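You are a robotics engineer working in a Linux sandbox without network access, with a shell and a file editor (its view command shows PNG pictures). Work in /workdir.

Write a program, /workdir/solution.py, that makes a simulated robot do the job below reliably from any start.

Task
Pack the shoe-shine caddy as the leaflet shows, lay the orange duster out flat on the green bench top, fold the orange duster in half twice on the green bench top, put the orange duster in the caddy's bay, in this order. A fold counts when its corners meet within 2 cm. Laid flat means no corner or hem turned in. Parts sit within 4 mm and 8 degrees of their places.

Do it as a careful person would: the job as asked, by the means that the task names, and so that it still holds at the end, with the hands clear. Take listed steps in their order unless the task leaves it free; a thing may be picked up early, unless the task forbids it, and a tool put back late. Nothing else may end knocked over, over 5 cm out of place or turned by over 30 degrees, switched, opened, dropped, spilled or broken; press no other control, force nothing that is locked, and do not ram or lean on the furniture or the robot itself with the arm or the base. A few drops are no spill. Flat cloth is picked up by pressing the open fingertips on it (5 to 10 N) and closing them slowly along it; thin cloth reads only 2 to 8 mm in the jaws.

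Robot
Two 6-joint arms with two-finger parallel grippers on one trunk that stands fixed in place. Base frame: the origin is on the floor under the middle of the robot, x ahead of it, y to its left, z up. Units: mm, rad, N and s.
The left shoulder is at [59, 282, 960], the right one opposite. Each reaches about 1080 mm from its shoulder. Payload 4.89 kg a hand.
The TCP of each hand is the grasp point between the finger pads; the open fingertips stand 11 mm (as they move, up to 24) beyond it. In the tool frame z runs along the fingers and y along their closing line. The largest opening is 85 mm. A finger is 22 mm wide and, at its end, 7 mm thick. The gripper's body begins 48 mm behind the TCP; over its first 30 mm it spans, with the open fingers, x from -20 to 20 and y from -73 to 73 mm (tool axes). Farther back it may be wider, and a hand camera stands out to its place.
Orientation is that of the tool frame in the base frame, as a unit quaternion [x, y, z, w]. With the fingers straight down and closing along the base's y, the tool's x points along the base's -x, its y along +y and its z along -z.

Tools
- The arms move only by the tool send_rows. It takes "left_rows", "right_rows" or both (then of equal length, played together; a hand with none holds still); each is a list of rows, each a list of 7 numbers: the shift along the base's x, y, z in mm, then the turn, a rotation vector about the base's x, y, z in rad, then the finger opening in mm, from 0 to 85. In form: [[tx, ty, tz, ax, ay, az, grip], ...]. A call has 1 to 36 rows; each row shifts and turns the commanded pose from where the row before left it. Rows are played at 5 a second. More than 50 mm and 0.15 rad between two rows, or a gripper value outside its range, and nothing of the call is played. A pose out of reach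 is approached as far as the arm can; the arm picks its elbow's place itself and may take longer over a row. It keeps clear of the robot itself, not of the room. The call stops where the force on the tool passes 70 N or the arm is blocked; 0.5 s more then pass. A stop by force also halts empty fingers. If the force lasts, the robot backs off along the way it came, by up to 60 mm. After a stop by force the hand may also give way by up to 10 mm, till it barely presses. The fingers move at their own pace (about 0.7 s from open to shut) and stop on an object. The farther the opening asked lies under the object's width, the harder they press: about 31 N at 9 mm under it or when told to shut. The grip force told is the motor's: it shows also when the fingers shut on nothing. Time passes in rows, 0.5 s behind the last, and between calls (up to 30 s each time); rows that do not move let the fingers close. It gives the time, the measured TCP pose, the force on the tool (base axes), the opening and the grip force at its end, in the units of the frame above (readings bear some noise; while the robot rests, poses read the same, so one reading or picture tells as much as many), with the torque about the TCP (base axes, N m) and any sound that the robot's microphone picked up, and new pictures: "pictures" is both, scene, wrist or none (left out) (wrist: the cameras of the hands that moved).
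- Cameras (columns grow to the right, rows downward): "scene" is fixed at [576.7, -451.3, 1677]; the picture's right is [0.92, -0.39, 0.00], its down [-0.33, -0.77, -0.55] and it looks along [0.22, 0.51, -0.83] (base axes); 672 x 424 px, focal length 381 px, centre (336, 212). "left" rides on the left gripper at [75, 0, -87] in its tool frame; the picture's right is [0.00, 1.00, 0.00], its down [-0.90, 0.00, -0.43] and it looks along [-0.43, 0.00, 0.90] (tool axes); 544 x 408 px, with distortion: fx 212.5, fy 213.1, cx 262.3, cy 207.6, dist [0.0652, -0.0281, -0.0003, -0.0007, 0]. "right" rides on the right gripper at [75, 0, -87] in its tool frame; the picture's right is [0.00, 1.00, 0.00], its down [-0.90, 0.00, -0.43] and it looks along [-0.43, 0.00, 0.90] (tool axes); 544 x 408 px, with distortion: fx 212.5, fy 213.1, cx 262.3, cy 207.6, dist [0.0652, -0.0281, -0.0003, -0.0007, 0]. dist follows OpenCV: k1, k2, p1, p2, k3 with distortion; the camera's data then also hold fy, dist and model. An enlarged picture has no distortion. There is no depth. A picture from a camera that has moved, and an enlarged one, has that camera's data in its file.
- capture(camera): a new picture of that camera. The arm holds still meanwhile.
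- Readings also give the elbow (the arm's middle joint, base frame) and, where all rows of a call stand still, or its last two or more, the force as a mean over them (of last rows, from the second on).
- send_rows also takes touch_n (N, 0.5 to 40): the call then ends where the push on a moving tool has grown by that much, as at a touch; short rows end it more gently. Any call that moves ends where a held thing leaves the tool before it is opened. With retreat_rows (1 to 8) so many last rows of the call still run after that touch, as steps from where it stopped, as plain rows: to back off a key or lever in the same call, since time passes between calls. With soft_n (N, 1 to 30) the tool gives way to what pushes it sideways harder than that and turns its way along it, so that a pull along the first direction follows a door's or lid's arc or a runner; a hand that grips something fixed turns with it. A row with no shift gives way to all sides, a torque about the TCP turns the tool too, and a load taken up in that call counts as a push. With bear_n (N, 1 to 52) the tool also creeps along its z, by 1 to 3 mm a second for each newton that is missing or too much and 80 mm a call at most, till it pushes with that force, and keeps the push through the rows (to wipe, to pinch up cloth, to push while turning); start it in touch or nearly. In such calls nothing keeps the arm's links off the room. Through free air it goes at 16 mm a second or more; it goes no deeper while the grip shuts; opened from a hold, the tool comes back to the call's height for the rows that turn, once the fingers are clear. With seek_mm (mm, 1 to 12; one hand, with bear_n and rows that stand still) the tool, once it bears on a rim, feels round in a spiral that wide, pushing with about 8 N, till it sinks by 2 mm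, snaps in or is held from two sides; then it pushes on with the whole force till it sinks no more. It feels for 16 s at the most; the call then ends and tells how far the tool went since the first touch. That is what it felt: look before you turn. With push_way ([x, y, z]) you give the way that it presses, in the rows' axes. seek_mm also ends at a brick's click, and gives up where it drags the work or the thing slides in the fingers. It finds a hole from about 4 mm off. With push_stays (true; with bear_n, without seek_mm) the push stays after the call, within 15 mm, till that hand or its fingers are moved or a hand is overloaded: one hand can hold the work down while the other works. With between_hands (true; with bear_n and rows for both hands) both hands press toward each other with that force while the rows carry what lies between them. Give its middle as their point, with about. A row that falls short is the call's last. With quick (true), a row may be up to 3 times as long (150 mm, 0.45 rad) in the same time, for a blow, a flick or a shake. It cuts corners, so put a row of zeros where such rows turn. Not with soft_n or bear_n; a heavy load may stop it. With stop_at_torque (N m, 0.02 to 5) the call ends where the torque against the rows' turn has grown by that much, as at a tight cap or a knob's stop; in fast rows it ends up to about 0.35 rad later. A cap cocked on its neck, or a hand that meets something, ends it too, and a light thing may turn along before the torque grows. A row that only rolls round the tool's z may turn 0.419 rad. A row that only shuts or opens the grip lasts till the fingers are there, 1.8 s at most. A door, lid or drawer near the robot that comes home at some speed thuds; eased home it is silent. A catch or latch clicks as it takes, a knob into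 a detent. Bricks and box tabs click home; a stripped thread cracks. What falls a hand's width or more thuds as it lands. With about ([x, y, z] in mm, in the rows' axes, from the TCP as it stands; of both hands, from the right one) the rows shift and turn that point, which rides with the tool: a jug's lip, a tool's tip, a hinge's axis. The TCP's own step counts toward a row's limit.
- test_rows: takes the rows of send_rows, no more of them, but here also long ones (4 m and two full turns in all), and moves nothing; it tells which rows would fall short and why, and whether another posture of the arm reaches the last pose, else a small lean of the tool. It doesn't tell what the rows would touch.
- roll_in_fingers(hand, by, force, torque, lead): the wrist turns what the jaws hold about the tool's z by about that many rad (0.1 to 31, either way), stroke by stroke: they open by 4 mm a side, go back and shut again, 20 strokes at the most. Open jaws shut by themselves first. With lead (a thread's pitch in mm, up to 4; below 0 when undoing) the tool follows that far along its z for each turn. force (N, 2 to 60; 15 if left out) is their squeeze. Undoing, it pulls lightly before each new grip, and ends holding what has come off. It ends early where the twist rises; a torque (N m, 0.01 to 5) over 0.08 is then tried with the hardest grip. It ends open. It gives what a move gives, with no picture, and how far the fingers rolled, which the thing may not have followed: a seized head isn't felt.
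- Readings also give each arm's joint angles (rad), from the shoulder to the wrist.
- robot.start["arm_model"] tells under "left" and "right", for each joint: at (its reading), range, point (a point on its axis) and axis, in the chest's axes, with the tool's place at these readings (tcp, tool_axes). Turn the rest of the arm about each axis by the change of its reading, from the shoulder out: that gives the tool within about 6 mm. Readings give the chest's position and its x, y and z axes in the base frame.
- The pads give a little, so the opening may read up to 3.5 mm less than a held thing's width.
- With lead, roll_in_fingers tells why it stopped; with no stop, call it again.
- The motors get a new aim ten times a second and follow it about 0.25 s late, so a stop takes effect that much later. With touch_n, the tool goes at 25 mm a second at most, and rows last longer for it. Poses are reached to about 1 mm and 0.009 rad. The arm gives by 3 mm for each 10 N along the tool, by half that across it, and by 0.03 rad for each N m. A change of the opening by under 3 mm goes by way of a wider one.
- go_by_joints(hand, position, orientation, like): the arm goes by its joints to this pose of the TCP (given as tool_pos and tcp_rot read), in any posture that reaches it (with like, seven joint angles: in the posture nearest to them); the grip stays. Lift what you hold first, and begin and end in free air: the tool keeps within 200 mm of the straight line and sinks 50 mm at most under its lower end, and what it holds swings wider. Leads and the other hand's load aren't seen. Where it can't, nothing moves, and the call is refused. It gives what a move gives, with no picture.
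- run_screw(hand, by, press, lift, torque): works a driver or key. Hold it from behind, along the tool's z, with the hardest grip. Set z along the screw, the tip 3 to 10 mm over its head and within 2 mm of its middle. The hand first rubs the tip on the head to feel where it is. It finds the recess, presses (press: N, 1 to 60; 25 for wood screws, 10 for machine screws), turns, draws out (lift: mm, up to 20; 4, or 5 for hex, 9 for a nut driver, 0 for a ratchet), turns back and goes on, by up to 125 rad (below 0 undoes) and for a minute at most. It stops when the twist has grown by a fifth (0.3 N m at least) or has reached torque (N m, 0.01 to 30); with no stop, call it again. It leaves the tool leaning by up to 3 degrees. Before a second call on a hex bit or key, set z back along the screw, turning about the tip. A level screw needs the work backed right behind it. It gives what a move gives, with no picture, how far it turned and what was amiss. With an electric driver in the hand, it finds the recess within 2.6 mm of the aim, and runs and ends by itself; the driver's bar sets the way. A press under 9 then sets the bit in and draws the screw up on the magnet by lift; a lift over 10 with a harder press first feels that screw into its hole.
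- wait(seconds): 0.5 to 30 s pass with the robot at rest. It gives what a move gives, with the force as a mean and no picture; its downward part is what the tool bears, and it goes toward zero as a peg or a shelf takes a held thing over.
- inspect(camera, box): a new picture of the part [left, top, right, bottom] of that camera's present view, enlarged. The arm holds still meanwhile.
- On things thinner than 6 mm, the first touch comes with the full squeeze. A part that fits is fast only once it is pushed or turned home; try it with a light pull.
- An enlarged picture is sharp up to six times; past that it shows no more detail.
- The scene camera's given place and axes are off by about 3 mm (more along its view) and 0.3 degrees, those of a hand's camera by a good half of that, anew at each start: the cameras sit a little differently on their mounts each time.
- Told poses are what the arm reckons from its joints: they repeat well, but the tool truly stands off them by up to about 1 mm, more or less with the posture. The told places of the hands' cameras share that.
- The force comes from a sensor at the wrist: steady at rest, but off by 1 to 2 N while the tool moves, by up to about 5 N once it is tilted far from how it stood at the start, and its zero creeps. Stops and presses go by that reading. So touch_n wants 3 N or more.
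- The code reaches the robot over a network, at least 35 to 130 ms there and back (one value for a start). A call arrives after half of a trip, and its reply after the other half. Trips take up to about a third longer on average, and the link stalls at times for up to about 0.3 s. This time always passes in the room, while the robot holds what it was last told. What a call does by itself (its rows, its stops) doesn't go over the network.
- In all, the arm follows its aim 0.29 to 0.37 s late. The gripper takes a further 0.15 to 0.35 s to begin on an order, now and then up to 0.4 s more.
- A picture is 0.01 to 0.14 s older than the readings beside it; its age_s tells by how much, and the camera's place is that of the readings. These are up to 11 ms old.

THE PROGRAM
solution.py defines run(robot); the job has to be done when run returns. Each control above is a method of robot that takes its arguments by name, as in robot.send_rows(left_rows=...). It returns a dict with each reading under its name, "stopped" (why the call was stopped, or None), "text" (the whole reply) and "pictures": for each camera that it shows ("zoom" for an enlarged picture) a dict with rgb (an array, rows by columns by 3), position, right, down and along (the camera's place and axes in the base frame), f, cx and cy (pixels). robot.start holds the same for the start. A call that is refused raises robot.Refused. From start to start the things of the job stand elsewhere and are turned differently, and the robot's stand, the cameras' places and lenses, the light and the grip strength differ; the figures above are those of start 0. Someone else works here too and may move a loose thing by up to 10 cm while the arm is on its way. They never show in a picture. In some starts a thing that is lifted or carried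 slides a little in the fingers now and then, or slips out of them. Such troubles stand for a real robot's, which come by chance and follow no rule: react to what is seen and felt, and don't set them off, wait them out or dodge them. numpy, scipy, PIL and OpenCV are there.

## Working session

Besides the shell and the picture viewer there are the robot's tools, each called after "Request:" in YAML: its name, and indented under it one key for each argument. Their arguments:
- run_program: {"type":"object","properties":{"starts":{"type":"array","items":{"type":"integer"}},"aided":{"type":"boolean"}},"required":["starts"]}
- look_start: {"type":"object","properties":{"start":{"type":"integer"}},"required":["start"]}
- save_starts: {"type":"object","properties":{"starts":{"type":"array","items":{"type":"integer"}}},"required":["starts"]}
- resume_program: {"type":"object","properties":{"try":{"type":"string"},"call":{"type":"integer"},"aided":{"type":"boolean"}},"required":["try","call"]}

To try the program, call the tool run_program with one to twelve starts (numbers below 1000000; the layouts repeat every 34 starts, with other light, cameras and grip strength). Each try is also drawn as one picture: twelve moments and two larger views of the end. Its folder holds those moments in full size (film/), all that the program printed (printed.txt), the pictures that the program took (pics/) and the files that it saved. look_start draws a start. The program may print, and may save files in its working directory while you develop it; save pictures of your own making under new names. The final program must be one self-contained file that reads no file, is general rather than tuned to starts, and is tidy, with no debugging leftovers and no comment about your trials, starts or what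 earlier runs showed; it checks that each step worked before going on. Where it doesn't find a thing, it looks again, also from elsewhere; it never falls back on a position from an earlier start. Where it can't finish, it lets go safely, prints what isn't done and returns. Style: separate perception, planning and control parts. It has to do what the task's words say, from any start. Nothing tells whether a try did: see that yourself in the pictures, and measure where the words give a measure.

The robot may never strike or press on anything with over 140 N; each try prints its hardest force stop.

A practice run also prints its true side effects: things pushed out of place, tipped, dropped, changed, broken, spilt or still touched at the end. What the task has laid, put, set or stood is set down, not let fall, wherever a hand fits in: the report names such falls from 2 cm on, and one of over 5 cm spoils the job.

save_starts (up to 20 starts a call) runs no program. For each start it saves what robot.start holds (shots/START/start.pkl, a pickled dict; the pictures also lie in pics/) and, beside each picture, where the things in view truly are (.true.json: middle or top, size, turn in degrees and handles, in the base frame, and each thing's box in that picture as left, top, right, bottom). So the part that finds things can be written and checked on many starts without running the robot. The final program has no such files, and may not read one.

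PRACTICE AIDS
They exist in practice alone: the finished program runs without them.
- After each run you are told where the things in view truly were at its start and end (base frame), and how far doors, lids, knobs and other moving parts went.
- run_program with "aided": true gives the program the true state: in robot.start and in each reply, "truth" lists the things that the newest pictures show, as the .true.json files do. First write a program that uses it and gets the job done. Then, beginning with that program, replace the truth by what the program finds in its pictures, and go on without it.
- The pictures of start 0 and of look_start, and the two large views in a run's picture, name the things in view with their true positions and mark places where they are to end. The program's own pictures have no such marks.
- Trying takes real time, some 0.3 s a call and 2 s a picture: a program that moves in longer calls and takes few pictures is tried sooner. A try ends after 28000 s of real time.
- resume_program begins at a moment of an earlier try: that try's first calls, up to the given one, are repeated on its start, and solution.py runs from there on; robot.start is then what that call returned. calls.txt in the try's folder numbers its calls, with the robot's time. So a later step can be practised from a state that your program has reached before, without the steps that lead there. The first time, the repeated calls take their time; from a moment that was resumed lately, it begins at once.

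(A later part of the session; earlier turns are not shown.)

```bash
cd /workdir; cat src/c1_see.py src/c2_things.py; for f in dev c0 c1 v rs x1; do echo "#### $f"; cat exp/$f.py; done
```

```text
# ======================================================================================
# Perception: colours and outlines
# ======================================================================================

class Sight(View):
    """A view in which each pixel is weighed against the known colours."""

    @cached_property
    def tones(self):
        """Each pixel in the measures of COLOURS."""
        rgb = cv2.GaussianBlur(self.rgb.astype(np.float32), (0, 0), 0.7)
        red, green, blue = np.moveaxis(rgb, -1, 0)
        bench = (green > 1.1 * red) & (green > 1.06 * blue) & (green > 35)
        base = np.median(rgb[bench], 0) if bench.mean() > 0.01 else np.array([100.0, 125.0, 97.0])
        logs = np.log(rgb + 8) - np.log(base + 8)
        return np.dstack([logs.mean(2), logs[..., 0] - logs[..., 1], logs[..., 2] - logs[..., 1]]
                         ).astype(np.float32)

    @cached_property
    def likeness(self):
        """For each known colour, how surely each pixel is of it, from 0 to 1."""
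        odds = {name: np.exp(-0.5 * colour_misfit(self.tones, name)) for name in COLOURS}
        total = sum(odds.values()) + 1e-3
        return {name: (odd / total).astype(np.float32) for name, odd in odds.items()}


def colour_misfit(tones, name):
    """How ill tones fit a colour that shade may darken and gloss may take part of the way to cream."""
    matt = np.float32(COLOURS[name])
    slack = 0.07 + 0.11 * np.hypot(*matt[1:])
    misfits = []
    for gloss in (0.0,) if name in ("wood", "cream", "orange") else (0.0, 0.25, 0.5):
        light, red, blue = np.moveaxis(tones - matt - gloss * (np.float32(COLOURS["cream"]) - matt), -1, 0)
        misfits.append((light / np.where(light < 0, 0.45, 0.3)) ** 2
                       + (red ** 2 + blue ** 2) / slack ** 2 + 2 * gloss)
    return np.minimum.reduce(misfits)


def colour_map(sights, points, colour):
    """How surely the points are of a colour in every sight that shows them; NaN where none does."""
    maps = [np.where(sight.shows(points), sight.sample(sight.likeness[colour], points), np.nan)
            for sight in sights]
    return np.fmin.reduce(maps)


def top_map(sights, points, colour):
    """How surely the points lie on something of a colour. Gloss only adds light, so the colour is
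    judged in the sight that shows each point darkest."""
    lights = np.array([np.where(sight.shows(points), sight.sample(sight.tones[..., 0], points), np.inf)
                       for sight in sights])
    colours = np.array([colour_map([sight], points, colour) for sight in sights])
    bare = np.fmax.reduce([colour_map([sight], points, "green") for sight in sights])
    return (1 - bare) * np.take_along_axis(colours, lights.argmin(0)[None], 0)[0]


def search_shape(shown, grid, shape, yaws, allowed=True):
    """Where a flat shape best fills a colour map and its surroundings don't: score, place, yaw."""
    reach = int((np.hypot(shape.half_length, shape.half_width) + 6 * grid.step) / grid.step)
    offsets = (np.stack(np.indices((2 * reach + 1,) * 2), -1) - reach) * grid.step
    seen, shown = np.isfinite(shown).astype(np.float32), np.nan_to_num(shown).astype(np.float32)

    def mean_over(kernel):
        kernel = (kernel / kernel.sum()).astype(np.float32)
        total, share = (cv2.filter2D(image, -1, kernel, borderType=cv2.BORDER_CONSTANT)
                        for image in (shown, seen))
        return total / np.maximum(share, 0.7)

    best = (-1.0, None, 0.0)
    for yaw in yaws:
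        beyond = shape.side_distance(offsets @ turn2(yaw)) / grid.step
        score = np.where(allowed, mean_over(beyond < -0.5) - mean_over((beyond > 1) & (beyond < 5)), -1.0)
        cell = np.unravel_index(score.argmax(), score.shape)
        if score[cell] > best[0]:
            best = (float(score[cell]), grid.place(cell), yaw)
    return best


def line_points(view, frame, corners, hidden):
    """Points along the convex outline of some corners, and its outward normals in the picture."""
    pixels = view.project(out_of(frame, corners))
    hull = cv2.convexHull(pixels.astype(np.float32), returnPoints=False)[:, 0]
    ends = np.roll(hull, -1)
    sides = pixels[ends] - pixels[hull]
    lengths = np.linalg.norm(sides, axis=1)
    run = np.r_[0, np.cumsum(lengths)]
    marks = np.arange(0.5, run[-1], max(4.0, run[-1] / 160))
    side = np.searchsorted(run, marks) - 1
    share = ((marks - run[side]) / lengths[side])[:, None]
    points = corners[hull[side]] * (1 - share) + corners[ends[side]] * share
    normals = sides[side, ::-1] * [1, -1] / lengths[side, None]
    shown = view.shows(out_of(frame, points), hidden)
    return points[shown], normals[shown]


def outline_points(view, frame, pieces, rims=()):
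    """What the view should show of a thing's outlines: those of its pieces and of some flat rims."""
    lines = [line_points(view, frame, rim, view.hidden) for rim in rims]
    hidden = view.hidden.copy()
    eye = into(frame, view.origin)
    for piece in sorted(pieces, key=lambda piece: piece.distance(eye)):
        lines.append(line_points(view, frame, piece.corners, hidden))
        view.cover(hidden, out_of(frame, piece.corners))
    return [np.vstack(column) for column in zip(*lines)]


def nearest_edges(view, places, normals, reach):
    """The pixels where the colour changes most, up to reach mm along each normal, and mm a pixel."""
    scale = np.maximum((places - view.origin) @ view.axes[2], 1.0) / view.focal[0]
    steps = np.linspace(-1, 1, 41)
    probes = steps * (reach / scale + 1.0)[:, None]
    pixels = (view.project(places)[:, None] + probes[..., None] * normals[:, None]).astype(np.float32)
    roots = cv2.GaussianBlur(np.sqrt(view.rgb.astype(np.float32) + 8), (0, 0), 0.9)
    change = np.gradient(cv2.remap(roots, pixels[..., 0], pixels[..., 1], cv2.INTER_CUBIC), axis=1)
    change = ndimage.gaussian_filter1d(change, 1.5, axis=1)
    strength = np.abs(change.mean(2)) + 3 * change.std(2)
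    best = (strength * (1 - 0.5 * steps ** 2)).argmax(1)
    return pixels[np.arange(len(best)), best], scale


def fit_outlines(views, frame_for, spread, pieces, rims=(), reaches=(4.0, 2.5, 1.5, 1.5)):
    """Fit a thing's outlines to the views. frame_for(values, view) is its frame for some values,
    which are expected within spread of zero. Gives the values and the share of outline found."""
    values, spread = np.zeros(len(spread)), np.array(spread, float)
    for reach in reaches:
        found = []
        for view in views:
            frame = frame_for(values, view)
            points, normals = outline_points(view, frame, pieces, rims)
            if len(points):
                found.append((view, points, normals, *nearest_edges(view, out_of(frame, points), normals, reach)))
        if sum(len(one[1]) for one in found) < 15:
            return values, 0.0

        def gaps(values):
            return np.concatenate([np.sum((view.project(out_of(frame_for(values, view), points)) - pixels)
                                          * normals, 1) * scale for view, points, normals, pixels, scale in found])

        def misfits(values):
            gap = gaps(values) / (0.3 * reach)
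            return np.r_[0.5 * np.sign(gap) * np.sqrt(np.log1p(gap ** 2)), values / spread]

        values = optimize.least_squares(misfits, values, x_scale=spread, max_nfev=20).x
    return values, float(np.mean(np.abs(gaps(values)) < np.maximum(np.concatenate([one[4] for one in found]), 0.8)))


# ======================================================================================
# Perception: the bench, the caddy, the leaflet and the parts
# ======================================================================================

@dataclass(eq=False)
class Part:
    kind: Kind
    colour: str
    frame: np.ndarray = None  # None while it is not known where the part is
    hole: tuple = None
    relayed: bool = False
    packed: bool = False

    @property
    def name(self):
        return f"{self.colour} {self.kind.name}"


@dataclass
class Scene:
    """What is known of the things on the bench."""
    parts: list
    caddy: np.ndarray = None
    bench: np.ndarray = None  # its front right corner
    leaflet: list = field(default_factory=list)

    @property
    def loose(self):
        return [part for part in self.parts if not part.packed]

    @property
    def missing(self):
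        return {part for part in self.loose if part.frame is None}

    def on_bench(self, xy, margin=0.0):
        return np.all((xy > self.bench + margin) & (xy < self.bench + BENCH_SIZE - margin), -1)

    def seat(self, part):
        """The frame of a part that sits in its hole."""
        return self.caddy @ frame_at(at(part.hole, CADDY_FLOOR), np.pi / 2)

    def things(self, but=None):
        """What stands on the bench, as frames with prisms."""
        things = list(self.leaflet)
        if self.caddy is not None:
            things += [(self.caddy, piece) for piece in (HOLE_BLOCK, BAY, *BAY_WALLS)]
        for part in self.parts:
            frame = self.seat(part) if part.packed else part.frame
            if part is not but and frame is not None:
                things += [(frame, piece) for piece in part.kind.bulk]
        return things

    def room(self):
        """The bench, the walls and the shelf; till the bench is found, as near as they can be."""
        if self.bench is None:
            return [(frame_at(BENCH_Z * UP), BENCH_TOP), (frame_at((FAR, -495, BENCH_Z)), WALL_SHELF)]
        return [(frame_at(at(self.bench, BENCH_Z)), piece) for piece in (BENCH_TOP, WALL_SHELF, *WALLS)]


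def largest_patch(mask):
    labels, count = ndimage.label(mask)
    return labels == 1 + np.bincount(labels.ravel())[1:].argmax() if count else mask


def green_area(sights, grid):
    """The part of the bench that the sights show, with all that stands on it."""
    maps = [colour_map([sight], grid.points(BENCH_Z), "green") for sight in sights]
    green = largest_patch(ndimage.binary_opening(np.fmax.reduce(maps) > 0.6, iterations=2))
    area = np.zeros(grid.shape, np.uint8)
    if green.any():
        cv2.fillConvexPoly(area, cv2.convexHull(np.argwhere(green)[:, ::-1].astype(np.int32)), 1)
    return area > 0


def find_bench(sights):
    """The bench's front right corner."""
    grid = Grid((100, -1000), (1500, 1100), 4.0)
    cells = np.argwhere(green_area(sights, grid))
    return grid.place(np.percentile(cells, 0.3, axis=0)) if len(cells) else None


def find_caddy(sight):
    """The caddy's frame and the share of its outlines that the sight bears out, or None."""
    grid = Grid((100, -800), (1400, 900), 5.0)
    wood = colour_map([sight], grid.points(BENCH_Z + CADDY_TOP), "wood")
    whole = Prism(185, 120, 0, 0)
    score, xy, yaw = search_shape(wood, grid, whole, np.arange(0, np.pi, np.pi / 36), green_area([sight], grid))
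    if score < 0.3:
        return None
    fits = [fit_caddy([sight], frame_at(at(xy, BENCH_Z), wrap(yaw + turn)), (12.0, 8.0, 5.0, 3.0))
            for turn in (0, np.pi)]
    return max(fits, key=lambda fit: fit[1])


def read_dots(sights, scene):
    """Give each part the hole whose floor bears its colour."""
    patch = np.stack(np.indices((5, 5)), -1) * 2.0 - 4.0
    for kind in LEAFLET_ORDER:
        parts = [part for part in scene.parts if part.kind is kind]
        floors = [out_of(scene.caddy, np.dstack([patch + hole, np.full((5, 5), CADDY_FLOOR)]))
                  for hole in kind.holes]
        votes = [[sum(np.nansum(colour_map([sight], floor, part.colour)) for sight in sights)
                  for floor in floors] for part in parts]
        for i, j in zip(*optimize.linear_sum_assignment(votes, maximize=True)):
            parts[i].hole = kind.holes[j]


def find_leaflet(sight, scene):
    """The leaflet and its stand as obstacles, from the line along which it meets the bench."""
    grid = Grid(scene.bench + 10, scene.bench + BENCH_SIZE - 10, 3.0)
    white = largest_patch(ndimage.binary_opening(colour_map([sight], grid.points(BENCH_Z), "cream") > 0.5))
    columns = np.flatnonzero(white.any(0))
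    if len(columns) * grid.step < 200:
        return []
    front = grid.place(np.c_[white.argmax(0)[columns], columns])
    foot = max((front[np.abs((front - a) @ left_of(unit(b - a))) < 4]
                for a, b in itertools.combinations(front[::8], 2)), key=len)
    _, way, _ = fit_line(foot)
    half = max(np.ptp(foot @ way) / 2, LEAFLET_WIDTH - np.ptp(foot @ way) / 2) + 3
    frame = frame_at(at((foot[0] + foot[-1]) / 2, BENCH_Z), angle_of(way) - np.pi / 2)
    return [(frame @ frame_at(turn=(0, LEAFLET_SLOPE, 0)), Prism.box((0, 90), (-half, half), (0, 305))),
            (frame, Prism.box((95, 200), (-half, half), (0, 170)))]


def hole_rims():
    rims = []
    for kind in LEAFLET_ORDER:
        foot = kind.foot
        length, width = foot.half_length + HOLE_PLAY, foot.half_width + HOLE_PLAY
        for hole in kind.holes:
            shape = Prism.disc(width, 0, 0, hole) if kind.round else Prism(width, length, 0, 0, 0, hole)
            rims.append(shape.rim(CADDY_TOP))
    return rims


def fit_caddy(sights, caddy, reaches=(4.0, 2.5, 1.5)):
    values, found = fit_outlines(sights, lambda values, _: nudged(caddy, *values), (8, 8, 0.05),
                                 (HOLE_BLOCK, BAY_BLOCK), hole_rims(), reaches)
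    return nudged(caddy, *values), found


def fit_mount(sights, caddy):
    """How a hand's camera truly sits, from several sights of the caddy; also the caddy's frame."""
    def frame_for(values, sight):
        seen = sight.frame @ frame_at(values[3:6], turn=values[6:])
        return sight.frame @ np.linalg.inv(seen) @ nudged(caddy, *values[:3])

    values, found = fit_outlines(sights, frame_for, (8, 8, 0.05, 2, 2, 3, 0.003, 0.003, 0.003),
                                 (HOLE_BLOCK, BAY_BLOCK), hole_rims(), (6.0, 4.0, 2.5, 1.5, 1.5))
    return frame_at(values[3:6], turn=values[6:]), nudged(caddy, *values[:3]), found


def fit_part(sights, kind, frame):
    values, found = fit_outlines(sights, lambda values, _: nudged(frame, *values),
                                 (6, 6, 1e-4 if kind.round else 0.15), kind.pieces)
    return nudged(frame, *values), found


def side_misfits(sights, frame):
    """How ill each colour of dauber fits the side of the dauber at this frame; None where no side shows."""
    points = out_of(frame, np.array([Prism.disc(9.5, 0, 0).rim(z) for z in range(4, 36, 3)]))
    tones = []
    for sight in sights:
        hidden = sight.hidden.copy()
        sight.cover(hidden, out_of(frame, DAUBER.cap.corners))
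        tones += list(sight.sample(sight.tones, points)[sight.shows(points, hidden)])
    if len(tones) < 30:
        return None
    return {colour: np.linalg.norm((np.median(tones, 0) - side) / (0.5, 0.2, 0.2))
            for colour, side in DAUBER_SIDES.items()}


def find_parts(sights, scene):
    """Look for the loose parts whose place is not known, the large ones first."""
    grid = Grid(scene.bench, scene.bench + BENCH_SIZE, 2.0)

    def find_top(kind, colour):
        points = grid.points(BENCH_Z + kind.cap.high)
        low = grid.points(BENCH_Z + 10)
        free = np.all([piece.distance(into(frame, low)) > 6 for frame, piece in scene.things()] + others, 0)
        shown = top_map(sights, points, colour)
        if kind is TIN:
            shown = np.where(np.isnan(shown), shown, ndimage.grey_closing(np.nan_to_num(shown), 5))
        yaws = [0.0] if kind.round else np.arange(0, np.pi, np.pi / 24)
        score, xy, yaw = search_shape(shown, grid, kind.cap, yaws, free)
        if score < 0.55:
            return None
        near = sorted(sights, key=lambda sight: np.linalg.norm(sight.origin[:2] - xy))[:3]
        frame, _ = fit_part(near, kind, frame_at(at(xy, BENCH_Z), yaw))
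        others.append(kind.foot.distance(into(frame, low)) > 6)
        return frame

    others = [scene.on_bench(grid.points(0)[..., :2], 8)]
    for kind in (BRUSH, TIN, POT):
        for part in scene.loose:
            if part.kind is kind and part.frame is None:
                part.frame = find_top(kind, part.colour)
    daubers = [part for part in scene.loose if part.kind is DAUBER and part.frame is None]
    frames = [frame for frame in (find_top(DAUBER, "wood") for _ in daubers) if frame is not None]
    judged = [(frame, misfits) for frame in frames if (misfits := side_misfits(sights, frame))]
    table = np.reshape([[misfits[part.colour] for part in daubers] for _, misfits in judged], (len(judged), len(daubers)))
    for i, j in zip(*optimize.linear_sum_assignment(table)):
        if table[i, j] < min(judged[i][1].values()) + 1.0:
            daubers[j].frame = judged[i][0]


def top_points(kind, frame):
    shares = np.array([0.15, 0.4, 0.85])[:, None, None]
    return out_of(frame, kind.cap.rim(0) * shares + kind.cap.high * UP)


def top_shown(sight, kind, frame):
    """How much of a part's top hides the bench at this frame; None where the sight does not reach it."""
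    bare = colour_map([sight], top_points(kind, frame), "green")
    return 1 - float(np.nanmean(bare)) if np.isfinite(bare).mean() > 0.6 else None


def fit_held(sight, kind, pose, hold):
    """How a part sits in the jaws now, given as its frame in the tool frame, as hold is."""
    def fit_from(first):
        def slid(values):
            return frame_at(first + values[:3], turn=(0, values[3], 0)) @ hold

        values, found = fit_outlines([sight], lambda values, _: pose.frame @ slid(values),
                                     (2, 0.4, 1, 0.015), kind.pieces, reaches=(3.0, 2.0, 1.5))
        return slid(values), found - 0.004 * np.linalg.norm(first)

    return max((fit_from(np.array([x, 0.0, 0.0])) for x in (0, -3, 3)), key=lambda fit: fit[1])
#### dev

# ---------------- dev helpers ----------------
import time, pickle, os
START=int(os.getcwd().split("start")[-1]) if "start" in os.getcwd() else 0
class Spy:
    """wraps the robot: logs calls, keeps truth and pictures"""
    def __init__(s,robot,verbose=True):
        s._r=robot; s.start=robot.start; s.Refused=robot.Refused; s.n=0; s.t0=time.time(); s.log=[]; s.hist=[]; s.verbose=verbose
        s.truth={t['name']:t for t in robot.start.get('truth',[])}; s.last=robot.start
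    def __getattr__(s,name):
        f=getattr(s._r,name)
        def call(**k):
            r=f(**k); s.n+=1
            if 'left_tool_pos' in r: s.last=r
            s.hist.append((s.n,name,k,{a:b for a,b in r.items() if a!='pictures'}))
            s.truth.update({t['name']:t for t in r.get('truth',[])})
            for c,p in (r.get('pictures') or {}).items(): s.log.append((s.n,c,p,r.get('truth')))
            known=('left_','right_','clock','chest','left joints allow','right joints allow')
            extra=[l for l in r['text'].split('\n') if not l.startswith(known) and 'of its own' not in l and l.strip()]
            extra=[l for l in extra if 'changed by as much' not in l and 'stops so far' not in l and 'hardest press' not in l]
            if extra and s.verbose and name not in('capture','inspect'): print('      call',s.n,name,'|'.join(extra)[:75])
            return r
        return call
    def save(s): pickle.dump(s.log,open('log.pkl','wb')); pickle.dump(s.hist,open('hist.pkl','wb'))
    def show(s,tag,*hs):
        l=s.last; print(f"[{s.n} t={l['clock']} real={time.time()-s.t0:.0f}]",tag,*[f"{h[0].upper()} {l[h+'_tool_pos']} F{l[h+'_force']} w{l[h+'_gripper_width']} gf{l[h+'_gripper_force']}" for h in hs])
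    def duster(s,quiet=False):
        d=s.truth.get('orange duster')
        if d and not quiet:
            C=np.array(d['own_corners']); print('     duster own',C.astype(int).tolist(),'sides',np.linalg.norm(C-np.roll(C,-1,0),axis=1).astype(int).tolist(),'top',d['top_z'],'open',d['lies_open'])
        return d
_logf=open('dev.txt','a',buffering=1)
import builtins
def print(*a,**k): builtins.print(*a,**k,file=_logf)
#### c0
SPY=PLACE=None; SEEN=[]; VERB=0; RNG=np.random.default_rng(START); VARY=None; GOON=False
np.set_printoptions(precision=1,suppress=True,linewidth=200)
def own(): return np.array(SPY.truth['orange duster']['own_corners'])
def which(p):
    d=np.linalg.norm(own()[:,:2]-p[:2],axis=1); return f'{d.argmin()}' if d.min()<22 else '-'
def ints(a): return np.round(a).astype(int).tolist()
def note(tag,part=None,*a):
    R=SPY; H=PLACE.hands; head=f"[{R.n} {R.last['clock']:.0f}] {tag}"
    if tag=='seen':
        d=a[0]; t=R.truth['orange duster']; C=own(); SEEN.append((R.n,d.outline,t,PLACE.hands.mounts))
        if d.open: x=f"in {d.turned_in:.0f} true {ints(np.linalg.norm(C-np.roll(C,-1,0),axis=1)-270)} z {ints(C[:,2]-741)}"
        else: x=(str(ints(np.r_[d.sides,d.diagonals])) if hasattr(note,'f') else '')+' '.join(f'{which(k.tip)}:{k.score:.1f}' for k in d.corners[:4])
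        print(head,f"{d.share:.2f}/{t['lies_open']}",x,'' if d.whole else 'CUT')
    elif tag=='plan': note.plan=' '.join(f"{h[0]}:{which(p.edge)}" for h,p in a[0].pinches.items())
    elif tag=='pinched': print(head,note.plan,*[f"w{H.width(h)} g{H.squeeze(h):.0f}" for h,p in a[0].pinches.items()])
    elif tag=='closed' and VERB: print(head,*[f"w{H.width(h)} g{H.squeeze(h):.0f} F{H.force(h)[2]:.0f}" for h in a[0].pinches])
    elif tag=='laid': print(head,*[f"{h[0]} w{H.width(h)} F{H.force(h)}" for h in a[0].pinches])
    elif tag=='site': print(head,a[0].middle,a[0].yaw)
    elif tag=='flaw': print('    wipe',f"{np.degrees(wrap(angle_of(a[0].way)-a[1].yaw)):.0f}deg",ints([d for _,d in a[0].spots]))
    elif tag=='spread' and VARY: VARY(a[0])
    elif tag=='flat': print('FLAT'); return not GOON
def gaps(way):
    C=own(); pairs=min(([(0,1),(2,3)],[(0,3),(1,2)]),key=lambda ps:sum(np.linalg.norm(C[i]-C[j]) for i,j in ps))
    out=[]
    for i,j in sorted(pairs,key=lambda p:-C[p[0],1]):
        v=(C[i]-C[j])*np.sign(C[i,2]-C[j,2]+1e-3); out.append(f'along {v[:2]@way:.0f} side {v[:2]@left_of(way):.0f} up {v[2]:.0f}')
    return ' | '.join(out)
def spreadof(): C=own(); return f'corner spread {np.linalg.norm(C[:,None]-C,axis=2).max():.0f}'
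#### c1
def run(robot):
    global SPY,PLACE
    SPY=R=Spy(robot); PLACE=place=Workplace(R); vary()
    try:
        place.get_bearings(); place.calibrate('right'); place.calibrate('left'); cloth(place)
    except Trouble as e: print('GAVE UP',e)
    finally:
        pickle.dump(SEEN,open('seen.pkl','wb')); R.save(); print('real',time.time()-R.t0)
#### v
def vary():
    global VARY,GOON
    GOON=True; STYLE.update(diagonal=bool(START%2),sweep=[0.,25.][START//2%2],bias=[0,-.8,-.4][START%3],force=5.); print(STYLE)
def cloth(place): Folder(place).flatten()
#### rs
import json
def resume(robot,name):
    global SPY,PLACE,VERB
    VERB=1; SPY=R=Spy(robot); PLACE=place=Workplace(R); sc=place.scene; T={}; note.f=1
    for c in ('scene','left','right'):
        for t in json.load(open(f'/workdir/shots/{START%34}/pics/000_{c}.true.json'))['things']: T[t['name']]=t
    b=np.array(T['green bench top']['top']); sc.bench=b[:2]-[355,695]; sc.caddy=frame_at((b[0]-135,b[1]-110,740),0)
    f=frame_at((b[0]+140,b[1]-40,740)); sc.leaflet=[(f@frame_at(turn=(0,LEAFLET_SLOPE,0)),Prism.box((0,90),(-250,250),(0,305)))]
    S=pickle.load(open(f'/workdir/runs/{name}/seen.pkl','rb')); place.hands.mounts=S[0][3]
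    F=Folder(place); F.site=next(find_sites(place.arms,sc,F.last_seen)); return F
def heights(): return 'z',(own()[:,2]-741).astype(int),'sides',np.linalg.norm(own()-np.roll(own(),-1,0),axis=1).astype(int)
def run(robot):
    try: experiment(robot)
    except Trouble as e: print('GAVE UP',e)
    finally: pickle.dump(SEEN,open('seen.pkl','wb')); SPY.save(); print('real',time.time()-SPY.t0)
def pop():
    L=open('/workdir/tmp/queue.txt').read().split('\n'); open('/workdir/tmp/queue.txt','w').write('\n'.join(L[1:])); print('VARIANT',L[0]); return eval(L[0])
def pic(H,h,box=(162,125,362,275)): H.sight(h,box)
def packet(way,spine):
    C=own(); P=(C-C[C[:,2].argmin()])[np.argsort(C[:,2])]; return spreadof(),np.c_[P[:,:2]@way,P[:,:2]@spine,P[:,2]][1:].round().astype(int).tolist()
def levers(F):
    "print where the load sits (mm toward the inner pad) at set and after sliding"
    H=F.hands; sl=F.slide_jaws
    def lever(h,p,n0):
        r0=SPY.hist[n0][3]; r=SPY.last; dF=np.array(r[h+'_force'])-r0[h+'_force']; dT=(np.array(r[h+'_ft_torque'])-r0[h+'_ft_torque'])*1000
        dT=dT-np.cross(23*H.pose(h).rot[:,2],dF); return f"{-dT[:2]@left_of(p.inward)/dF[2]:.0f}@{dF[2]:.0f}N"
    def slide(P,last):
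        n0=max(i for i,e in enumerate(SPY.hist) if 'touch_n' in e[2])-1
        for h,p in P.items():
            if len(P)>1 or not p.step: return sl(P,last)
            out=[lever(h,p,n0)]
            mid=(p.opening+last)/2; sl(P,mid); out.append(lever(h,p,n0)); sl({h:replace(p,opening=mid)},last); out.append(lever(h,p,n0)); print('levers',out)
    F.slide_jaws=slide
#### x1
def experiment(robot):
    F=resume(robot,f'024_start{START}'); H=F.hands; V=pop(); spine=unit(np.array([-.88,.48])); way=unit(np.array([.48,.88]))
    side=V.pop('side'); sh=V.pop('shift',0); STOW.update({k:V.pop(k) for k in list(V) if k in STOW})
    d=F.look(np.array([870.,410.])); how=dict(opening=62.,outside=6.,force=14.,step=4.)|V
    if side in 'OK':
        out=unit(way-spine)*(1 if side=='O' else -1); tip=d.tips[(d.tips@out).argmax()]; p=Pinch(tip,unit(d.tips.mean(0)-tip),**how)
    else:
        out,to=dict(A=(-way,spine),B=(spine,-way),C=(-spine,way),D=(way,-spine))[side]; i=(d.side_middles@out).argmax()
        p=Pinch(d.side_middles[i]+sh*to,left_of(unit(d.tips[(i+1)%4]-d.tips[i])),**how)
    hd=plan_stow(F.arms,F.scene,d,p); (h,p),=hd.pinches.items()
    F.take(hd); pic(H,h,(122,110,402,320)); F.carry({h:hd.paths[h][:3]},step=25); print('lifted',h,H.width(h)); pic(H,h,(122,110,402,320))
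    F.carry({h:hd.paths[h][3:]},step=25); print('laid',H.width(h),H.force(h))
    P=hd.paths[h]; w=unit((tip_of(P[-1])-tip_of(P[-3]))[:2]); hd.pinches[h]=replace(p,inward=-w); F.unpinch(hd); po=H.pose(h)
    m=out_of(F.scene.caddy,at(BAY.middle,0))[:2]
    F.look(m,758); print('STOWED',*packet(w,left_of(w)))
    F.place.lead(h,po,8.); F.pat(h,[tip_of(P[-1])[:2]+a*p.taken*w for a in (.1,.4,.7)],757); F.look(m,758); print('PAT',*packet(w,left_of(w)))
```

```bash
cd /workdir/runs; for s in 1 2 3 4 5 6 7 9 10 11; do echo "== $s"; grep -v "call " 062_start$s/dev.txt | cut -c1-110 | grep -v wipe | head -24; done
```

```text
== 1
{'diagonal': True, 'sweep': 0.0, 'bias': -0.8, 'force': 5.0}
GAVE UP the caddy is not to be seen
real 19.83705472946167
== 2
{'diagonal': False, 'sweep': 25.0, 'bias': -0.4, 'force': 5.0}
[22 40] seen 0.44/0.37 3:0.7 -:0.2 -:0.2 -:0.1 
[22 40] site [803. 364.] -0.5
[29 58] pinched l:3 r:1 w2.8 g15 w3.2 g20
[40 94] seen 0.54/0.53 0:0.9 -:0.2 3:0.2 -:0.0 
[48 116] pinched l:3 r:0 w2.4 g20 w2.4 g14
duster: stopped in row 12 (right hand): the held thing left the tool; the commanded pose is now the measured o
[60 145] seen 0.72/0.7 0:0.9 2:0.8 1:0.8 -:0.2 
[71 174] pinched l:2 r:0 w2.8 g10 w2.8 g14
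[82 204] seen 0.49/0.49 2:0.2 1:0.1 -:0.1 0:0.1 
[93 235] pinched l:1 r:0 w4.0 g20 w2.4 g9
[102 262] seen 0.50/0.5 -:0.2 0:0.1 0:0.1 2:0.1 
[108 277] pinched l:- w6.0 g20
[114 294] seen 0.36/0.37 2:0.3 -:0.2 0:0.2 
[123 316] pinched l:- w5.6 g4
[129 332] seen 0.34/0.35 -:0.4 2:0.2 -:0.1 -:0.1 
[140 363] pinched l:2 r:- w0.0 g3 w10.8 g18
duster: the duster is not in the jaws; looking again
[147 381] seen 0.35/0.35 -:0.3 2:0.3 -:0.1 -:0.1 
[154 404] pinched l:2 r:- w2.0 g20 w9.6 g19
[167 438] seen 0.48/0.47 1:0.5 -:0.3 2:0.3 -:0.1 
GAVE UP the duster does not lie flat
real 772.5001623630524
== 3
{'diagonal': True, 'sweep': 25.0, 'bias': 0, 'force': 5.0}
[24 40] seen 0.28/0.28 3:0.7 -:0.2 -:0.2 -:0.1 
[24 40] site [630. 316.] -0.25
[34 69] pinched l:3 r:1 w2.9 g12 w2.9 g7
[45 99] seen 0.53/0.53 0:0.7 -:0.4 -:0.2 3:0.1 
[52 122] pinched l:3 r:0 w2.3 g17 w2.0 g15
[71 160] seen 0.88/0.86 in 34 true [-66, -13, -57, -19] z [31, 0, 3, 2] 
[98 207] seen 0.90/0.88 in 30 true [-47, 3, -57, -8] z [7, 0, 4, 7] 
[124 252] seen 0.94/0.97 in 22 true [-9, 3, -4, -8] z [-24, 0, 4, 14] 
[151 299] seen 0.62/0.64 1:0.8 0:0.7 2:0.6 3:0.4 
[158 321] pinched l:2 r:1 w2.0 g15 w2.3 g22
[177 356] seen 0.90/0.88 in 30 true [-55, -16, -67, 4] z [0, 2, 14, 3] 
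[206 407] seen 0.85/0.87 -:0.9 0:0.7 -:0.4 3:0.3 
[213 425] pinched l:3 r:0 w2.3 g20 w2.0 g19
[232 461] seen 0.79/0.77 in 65 true [-95, 1, -119, -8] z [6, 0, 0, 2] 
[260 508] seen 0.80/0.78 in 63 true [-99, -3, -76, -10] z [6, 0, 3, 2] 
[288 558] seen 0.76/0.73 -:0.9 -:0.7 2:0.6 -:0.5 
[298 584] pinched l:2 r:- w2.9 g9 w2.3 g27
[317 620] seen 0.86/0.83 in 53 true [-101, -12, -50, -33] z [0, 1, 17, 0] 
[345 668] seen 0.96/0.94 in 26 true [-68, -27, -24, -27] z [0, 1, 7, 0] 
[354 689] seen 0.91/0.91 2:0.8 0:0.6 -:0.3 -:0.1 
[361 711] pinched l:- r:0 w4.3 g28 w2.3 g15
[380 749] seen 0.71/0.69 -:0.7 2:0.6 1:0.4 -:0.2 
[387 767] pinched l:2 r:1 w2.3 g15 w2.3 g34
== 4
{'diagonal': False, 'sweep': 0.0, 'bias': -0.8, 'force': 5.0}
[22 39] seen 0.30/0.3 0:0.8 3:0.4 -:0.4 -:0.2 
[22 39] site [582. 364.] -0.25
[31 66] pinched l:0 r:- w2.3 g26 w2.9 g24
[40 94] seen 0.42/0.41 3:0.7 0:0.2 -:0.2 2:0.1 
[48 118] pinched l:0 r:3 w2.9 g15 w2.3 g31
[63 153] seen 0.70/0.69 -:1.0 2:0.9 1:0.2 0:0.1 
[70 172] pinched l:1 r:2 w2.0 g21 w2.3 g31
[79 198] seen 1.02/0.99 in 19 true [-4, 0, -17, -21] z [14, 0, 9, 0] 
[87 214] seen 1.03/1.0 in 16 true [-1, 1, -14, -15] z [14, 0, 9, 0] 
[95 231] seen 1.02/0.99 in 15 true [-1, 0, -17, -17] z [14, 0, 9, 0] 
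[103 256] pinched l:0 r:- w2.0 g12 w2.9 g32
[112 281] seen 1.00/0.97 in 18 true [7, 5, -25, -20] z [0, 4, 0, 18] 
[121 303] seen 1.02/1.0 in 23 true [6, 2, -1, -4] z [0, 4, 0, 11] 
[128 321] pinched l:1 r:2 w2.3 g27 w2.3 g32
[137 346] seen 1.04/1.0 in 15 true [-2, 3, -14, -13] z [5, 14, 9, 0] 
[145 362] seen 1.03/1.0 in 15 true [-3, 3, -15, -13] z [5, 14, 9, 0] 
[153 377] seen 1.04/1.0 in 14 true [1, 4, -14, -13] z [5, 11, 9, 0] 
[163 406] pinched l:0 r:3 w1.6 g23 w2.9 g6
[172 430] seen 1.02/0.99 in 10 true [-3, 5, -4, -11] z [0, 0, 0, 15] 
[180 451] seen 1.03/1.0 in 7 true [-1, 5, 3, -3] z [0, 0, 0, 14] 
[188 467] seen 1.03/1.0 in 7 true [0, 6, 1, -4] z [0, 0, 0, 14] 
FLAT
[195 486] pinched l:1 r:2 w2.3 g32 w2.3 g24
== 5
{'diagonal': True, 'sweep': 0.0, 'bias': -0.4, 'force': 5.0}
[22 39] seen 0.44/0.44 2:0.8 0:0.8 3:0.7 1:0.0 
[22 39] site [759. 316.] -0.5
[33 67] pinched l:0 r:2 w0.0 g10 w2.1 g28
duster: the duster is not in the jaws; looking again
[40 81] seen 0.44/0.43 3:0.8 2:0.7 0:0.6 -:0.1 
[48 99] pinched l:0 r:2 w2.1 g27 w2.1 g32
[61 131] seen 0.43/0.44 1:0.5 2:0.4 -:0.2 0:0.2 
[68 149] pinched l:0 r:1 w8.7 g28 w2.4 g32
[79 174] seen 0.38/0.39 -:0.6 2:0.6 -:0.2 -:0.1 
[87 200] pinched l:- r:2 w2.4 g24 w1.5 g27
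[100 229] seen 0.43/0.43 -:0.7 2:0.6 -:0.3 -:0.1 
[107 248] pinched l:- w3.3 g21
[113 265] seen 0.31/0.3 3:0.5 -:0.2 -:0.1 1:0.1 
[123 296] pinched l:- r:1 w2.4 g7 w3.9 g20
[134 325] seen 0.47/0.46 0:0.6 1:0.3 -:0.1 -:0.1 
[143 350] pinched l:0 r:1 w2.1 g17 w2.4 g26
[152 374] seen 1.00/0.97 in 12 true [-9, -8, 4, -7] z [3, 10, 1, 0] 
[162 395] seen 1.01/0.99 in 19 true [-10, -3, 6, -6] z [2, 0, 1, 0] 
[170 414] pinched l:3 r:2 w2.1 g26 w2.1 g32
[179 438] seen 1.03/1.0 in 13 true [-4, -1, -3, -6] z [0, 8, 0, 12] 
[187 453] seen 1.03/1.0 in 12 true [-4, -1, 4, 1] z [0, 8, 0, 7] 
[195 468] seen 1.04/1.0 in 4 true [3, 4, 3, 1] z [0, 4, 0, 7] 
FLAT
== 6
{'diagonal': False, 'sweep': 25.0, 'bias': 0, 'force': 5.0}
[22 40] seen 0.27/0.26 0:0.5 3:0.4 -:0.2 -:0.1 
[22 40] site [505. 391.] -0.25
[29 62] pinched l:3 r:- w2.8 g20 w8.0 g20
duster: no room to draw the duster out; looking again
[43 95] seen 0.57/0.55 0:1.0 3:0.6 2:0.3 -:0.2 
[53 124] pinched l:0 r:3 w2.4 g30 w2.4 g10
[62 151] seen 0.91/0.88 in 28 true [-49, 5, -66, -1] z [4, 7, 2, 2] 
[92 204] seen 1.03/1.0 in 12 true [-2, 7, -4, -8] z [12, 7, 1, 22] 
[104 228] seen 1.04/1.0 in 4 true [-3, 6, 5, 4] z [12, 7, 2, 12] 
FLAT
[114 257] pinched l:1 r:2 w2.1 g6 w2.4 g19
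[125 286] seen 0.95/0.92 in 21 true [-29, 5, -67, 0] z [0, 0, 12, 0] 
[156 340] seen 0.94/0.91 in 22 true [-32, 2, -68, 1] z [0, 0, 12, 0] 
[182 392] seen 0.92/0.88 in 28 true [-57, 7, -72, 2] z [0, 0, 11, 0] 
[192 422] pinched l:- r:- w2.8 g5 w4.5 g18
[203 451] seen 0.89/0.87 in 34 true [-58, 4, -81, -7] z [3, 0, 0, 4] 
[230 499] seen 0.98/0.94 in 17 true [-1, 7, -80, -21] z [19, 0, 0, 1] 
[240 522] seen 0.99/0.95 in 17 true [-2, 5, -75, -19] z [19, 0, 0, 1] 
duster: a hand fell short of its goal; looking again
[255 552] seen 1.01/1.0 in 23 true [2, 6, -8, 0] z [18, 0, 0, -28] 
[262 576] pinched l:1 r:2 w2.4 g20 w2.8 g14
[271 602] seen 1.04/1.0 in 7 true [-2, 3, -6, 7] z [0, 14, 16, 0] 
FLAT
== 7
{'diagonal': True, 'sweep': 25.0, 'bias': -0.8, 'force': 5.0}
[22 39] seen 0.30/0.3 3:0.6 -:0.3 -:0.1 0:0.1 
[22 39] site [711. 316.] -0.5
[30 65] pinched l:3 r:- w2.0 g41 w2.3 g43
[39 91] seen 0.67/0.65 0:0.8 -:0.3 3:0.2 2:0.1 
[47 110] pinched l:3 r:2 w3.3 g43 w2.0 g30
[68 150] seen 0.94/0.92 in 19 true [5, -9, -23, -10] z [0, 3, 6, 0] 
[94 197] seen 1.03/1.0 in 5 true [5, 4, -3, 6] z [0, 3, 1, 2] 
FLAT
[101 216] pinched l:0 r:1 w2.0 g29 w2.0 g28
[122 254] seen 1.03/1.0 in 12 true [-17, -6, 2, 4] z [4, 10, 0, 6] 
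[131 275] seen 1.03/1.0 in 4 true [-3, 2, 2, 2] z [4, 8, 0, 6] 
FLAT
[138 294] pinched l:3 r:2 w2.3 g36 w1.7 g41
[157 331] seen 0.90/0.89 in 31 true [1, -56, -11, -57] z [0, 0, 3, 10] 
[183 378] seen 1.03/1.0 in 15 true [-4, 0, -9, -6] z [0, 0, 7, 8] 
[191 393] seen 1.04/1.0 in 6 true [-3, 2, 0, 2] z [0, 0, 7, 4] 
FLAT
[198 412] pinched l:0 r:1 w2.0 g32 w2.0 g37
[219 450] seen 1.01/0.99 in 12 true [-16, -21, -2, -2] z [13, 12, 1, 7] 
[227 470] seen 1.02/0.99 in 7 true [-7, -13, -2, -1] z [13, 9, 1, 7] 
FLAT
[234 488] pinched l:3 r:2 w2.3 g35 w0.0 g24
duster: the duster is not in the jaws; looking again
== 9
{'diagonal': True, 'sweep': 0.0, 'bias': 0, 'force': 5.0}
[26 45] seen 0.28/0.29 3:0.7 0:0.2 -:0.1 -:0.1 
[26 45] site [532. 360.] -0.25
[37 78] pinched l:3 r:- w2.4 g19 w1.2 g9
duster: stopped in row 11 (right hand): the held thing left the tool; the commanded pose is now the measured o
[46 100] seen 0.30/0.29 -:0.3 0:0.2 3:0.1 1:0.1 
[53 121] pinched l:- r:0 w11.2 g25 w1.9 g24
[64 152] seen 0.65/0.64 2:0.9 0:0.1 1:0.1 -:0.1 
[74 180] pinched l:2 r:1 w0.0 g8 w3.1 g19
duster: the duster is not in the jaws; looking again
[81 195] seen 0.64/0.62 2:0.3 1:0.3 0:0.1 -:0.1 
[88 213] pinched l:2 r:1 w1.9 g22 w2.4 g22
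[97 237] seen 0.88/0.86 in 47 true [-86, -18, -33, -3] z [0, 1, 12, 18] 
[125 289] seen 0.95/0.92 in 30 true [-85, -31, -1, 0] z [1, 1, 8, 17] 
[143 330] seen 0.96/0.95 2:0.9 3:0.6 0:0.5 -:0.1 
[151 351] pinched l:2 r:3 w1.9 g21 w1.9 g25
[170 390] seen 0.84/0.83 in 46 true [-15, -104, -13, -82] z [1, 0, 13, 26] 
[197 443] seen 0.84/0.82 in 47 true [-9, -105, -11, -96] z [2, 0, 12, 14] 
[223 496] seen 0.84/0.82 in 47 true [-16, -110, -9, -92] z [2, 0, 12, 15] 
[231 513] seen 0.84/0.83 in 46 true [-13, -110, -10, -92] z [2, 0, 12, 15] 
[238 536] pinched l:- r:0 w2.9 g12 w1.9 g21
[257 574] seen 0.86/0.84 in 45 true [-19, -77, -1, -70] z [7, 1, 8, 11] 
[283 623] seen 0.89/0.86 in 39 true [-33, -66, 0, -59] z [3, 1, 9, 11] 
[310 674] seen 0.91/0.88 in 29 true [-23, -49, -2, -60] z [3, 1, 9, 10] 
== 10
{'diagonal': False, 'sweep': 25.0, 'bias': -0.8, 'force': 5.0}
[22 39] seen 0.35/0.34 3:0.8 2:0.4 1:0.1 -:0.1 
[22 39] site [707. 364.] -0.5
[29 62] pinched l:3 r:2 w2.6 g28 w2.9 g14
[40 91] seen 0.91/0.9 in 22 true [5, -21, -20, 3] z [0, 2, 8, 0] 
[60 127] seen 0.92/0.9 in 18 true [4, -3, -31, 3] z [0, 2, 7, 0] 
[89 176] seen 0.90/0.88 in 23 true [5, -5, -33, 2] z [0, 3, 0, 0] 
[110 213] seen 0.93/0.9 in 20 true [6, -37, -2, 4] z [0, 2, 0, 0] 
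[130 254] seen 0.93/0.91 in 18 true [5, -36, -1, 4] z [0, 3, 0, 0] 
[144 280] seen 0.93/0.92 in 15 true [2, -38, 0, 5] z [0, 3, 0, 0] 
[158 306] seen 0.94/0.93 in 15 true [4, -37, 3, 5] z [0, 3, 0, 0] 
[174 335] seen 0.97/0.95 in 9 true [4, -12, 1, 2] z [0, 3, 5, 0] 
[188 362] seen 0.97/0.95 in 11 true [5, 0, -12, 3] z [0, 3, 9, 0] 
[195 379] pinched l:0 r:1 w2.6 g22 w2.6 g33
[204 403] seen 0.91/0.89 in 30 true [3, -50, 5, -48] z [2, 3, 2, 7] 
[233 454] seen 1.02/0.98 in 4 true [1, 0, 2, 4] z [5, 11, 2, 7] 
FLAT
[240 472] pinched l:3 r:2 w2.6 g23 w2.6 g26
[251 498] seen 0.95/0.94 in 15 true [4, -34, -3, -32] z [0, 0, 11, 13] 
[277 544] seen 0.95/0.94 in 17 true [3, -32, -2, -33] z [0, 0, 5, 12] 
[303 595] seen 0.94/0.91 in 24 true [3, -49, -2, -36] z [0, 0, 5, 11] 
[310 619] pinched l:0 r:- w10.9 g33 w2.9 g13
[323 648] seen 0.89/0.88 in 30 true [-1, -61, 3, -69] z [6, 2, 2, 1] 
[351 696] seen 1.02/1.0 in 7 true [2, -2, -1, 3] z [9, 13, 2, 0] 
== 11
{'diagonal': True, 'sweep': 25.0, 'bias': -0.4, 'force': 5.0}
[22 40] seen 0.33/0.33 3:0.7 2:0.4 0:0.1 -:0.1 
[22 40] site [834. 256.] -0.25
[32 67] pinched l:3 r:2 w2.3 g12 w2.3 g10
[41 92] seen 0.80/0.79 in 55 true [-100, -22, -73, -23] z [2, 4, 0, 25] 
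[67 139] seen 0.89/0.88 in 30 true [-61, -10, -30, -22] z [6, 4, 0, 16] 
[93 184] seen 1.02/0.99 in 12 true [-4, -4, -1, -2] z [13, 4, 0, 0] 
[101 202] seen 1.03/1.0 in 7 true [-3, -5, 1, 4] z [13, 4, 0, 1] 
[109 218] seen 1.03/1.0 in 7 true [-4, 6, 5, 2] z [13, 4, 0, 0] 
FLAT
[119 247] pinched l:0 r:1 w2.0 g15 w2.9 g11
[138 284] seen 0.85/0.83 in 46 true [-40, -85, 2, -59] z [40, 2, 4, 11] 
[164 332] seen 0.89/0.88 in 33 true [-20, -73, 4, -53] z [27, 2, 4, 11] 
[190 380] seen 0.96/0.98 in 22 true [-11, -21, 3, 2] z [0, -47, 4, 11] 
[204 409] seen 0.96/0.97 in 25 true [-11, -24, 4, 3] z [0, -53, 4, 11] 
[218 438] seen 0.95/0.96 in 27 true [-10, -29, 3, 2] z [0, -56, 3, 11] 
[226 458] seen 0.94/0.96 in 31 true [-10, -34, 3, 1] z [0, -61, 3, 11] 
[236 486] pinched l:3 r:2 w2.0 g9 w2.0 g26
[251 518] seen 0.90/0.88 in 33 true [-2, -62, -11, -44] z [2, 0, 2, 25] 
[279 568] seen 1.02/1.0 in 10 true [-3, 0, -4, 4] z [2, 0, 3, 0] 
[287 586] seen 1.01/1.0 in 11 true [-5, 1, -1, 3] z [2, 0, 2, 0] 
[295 603] seen 1.02/1.0 in 8 true [0, 2, 1, 4] z [2, 0, 3, 0] 
[305 630] pinched l:0 r:1 w0.0 g0 w2.9 g17
duster: the duster is not in the jaws; looking again
```

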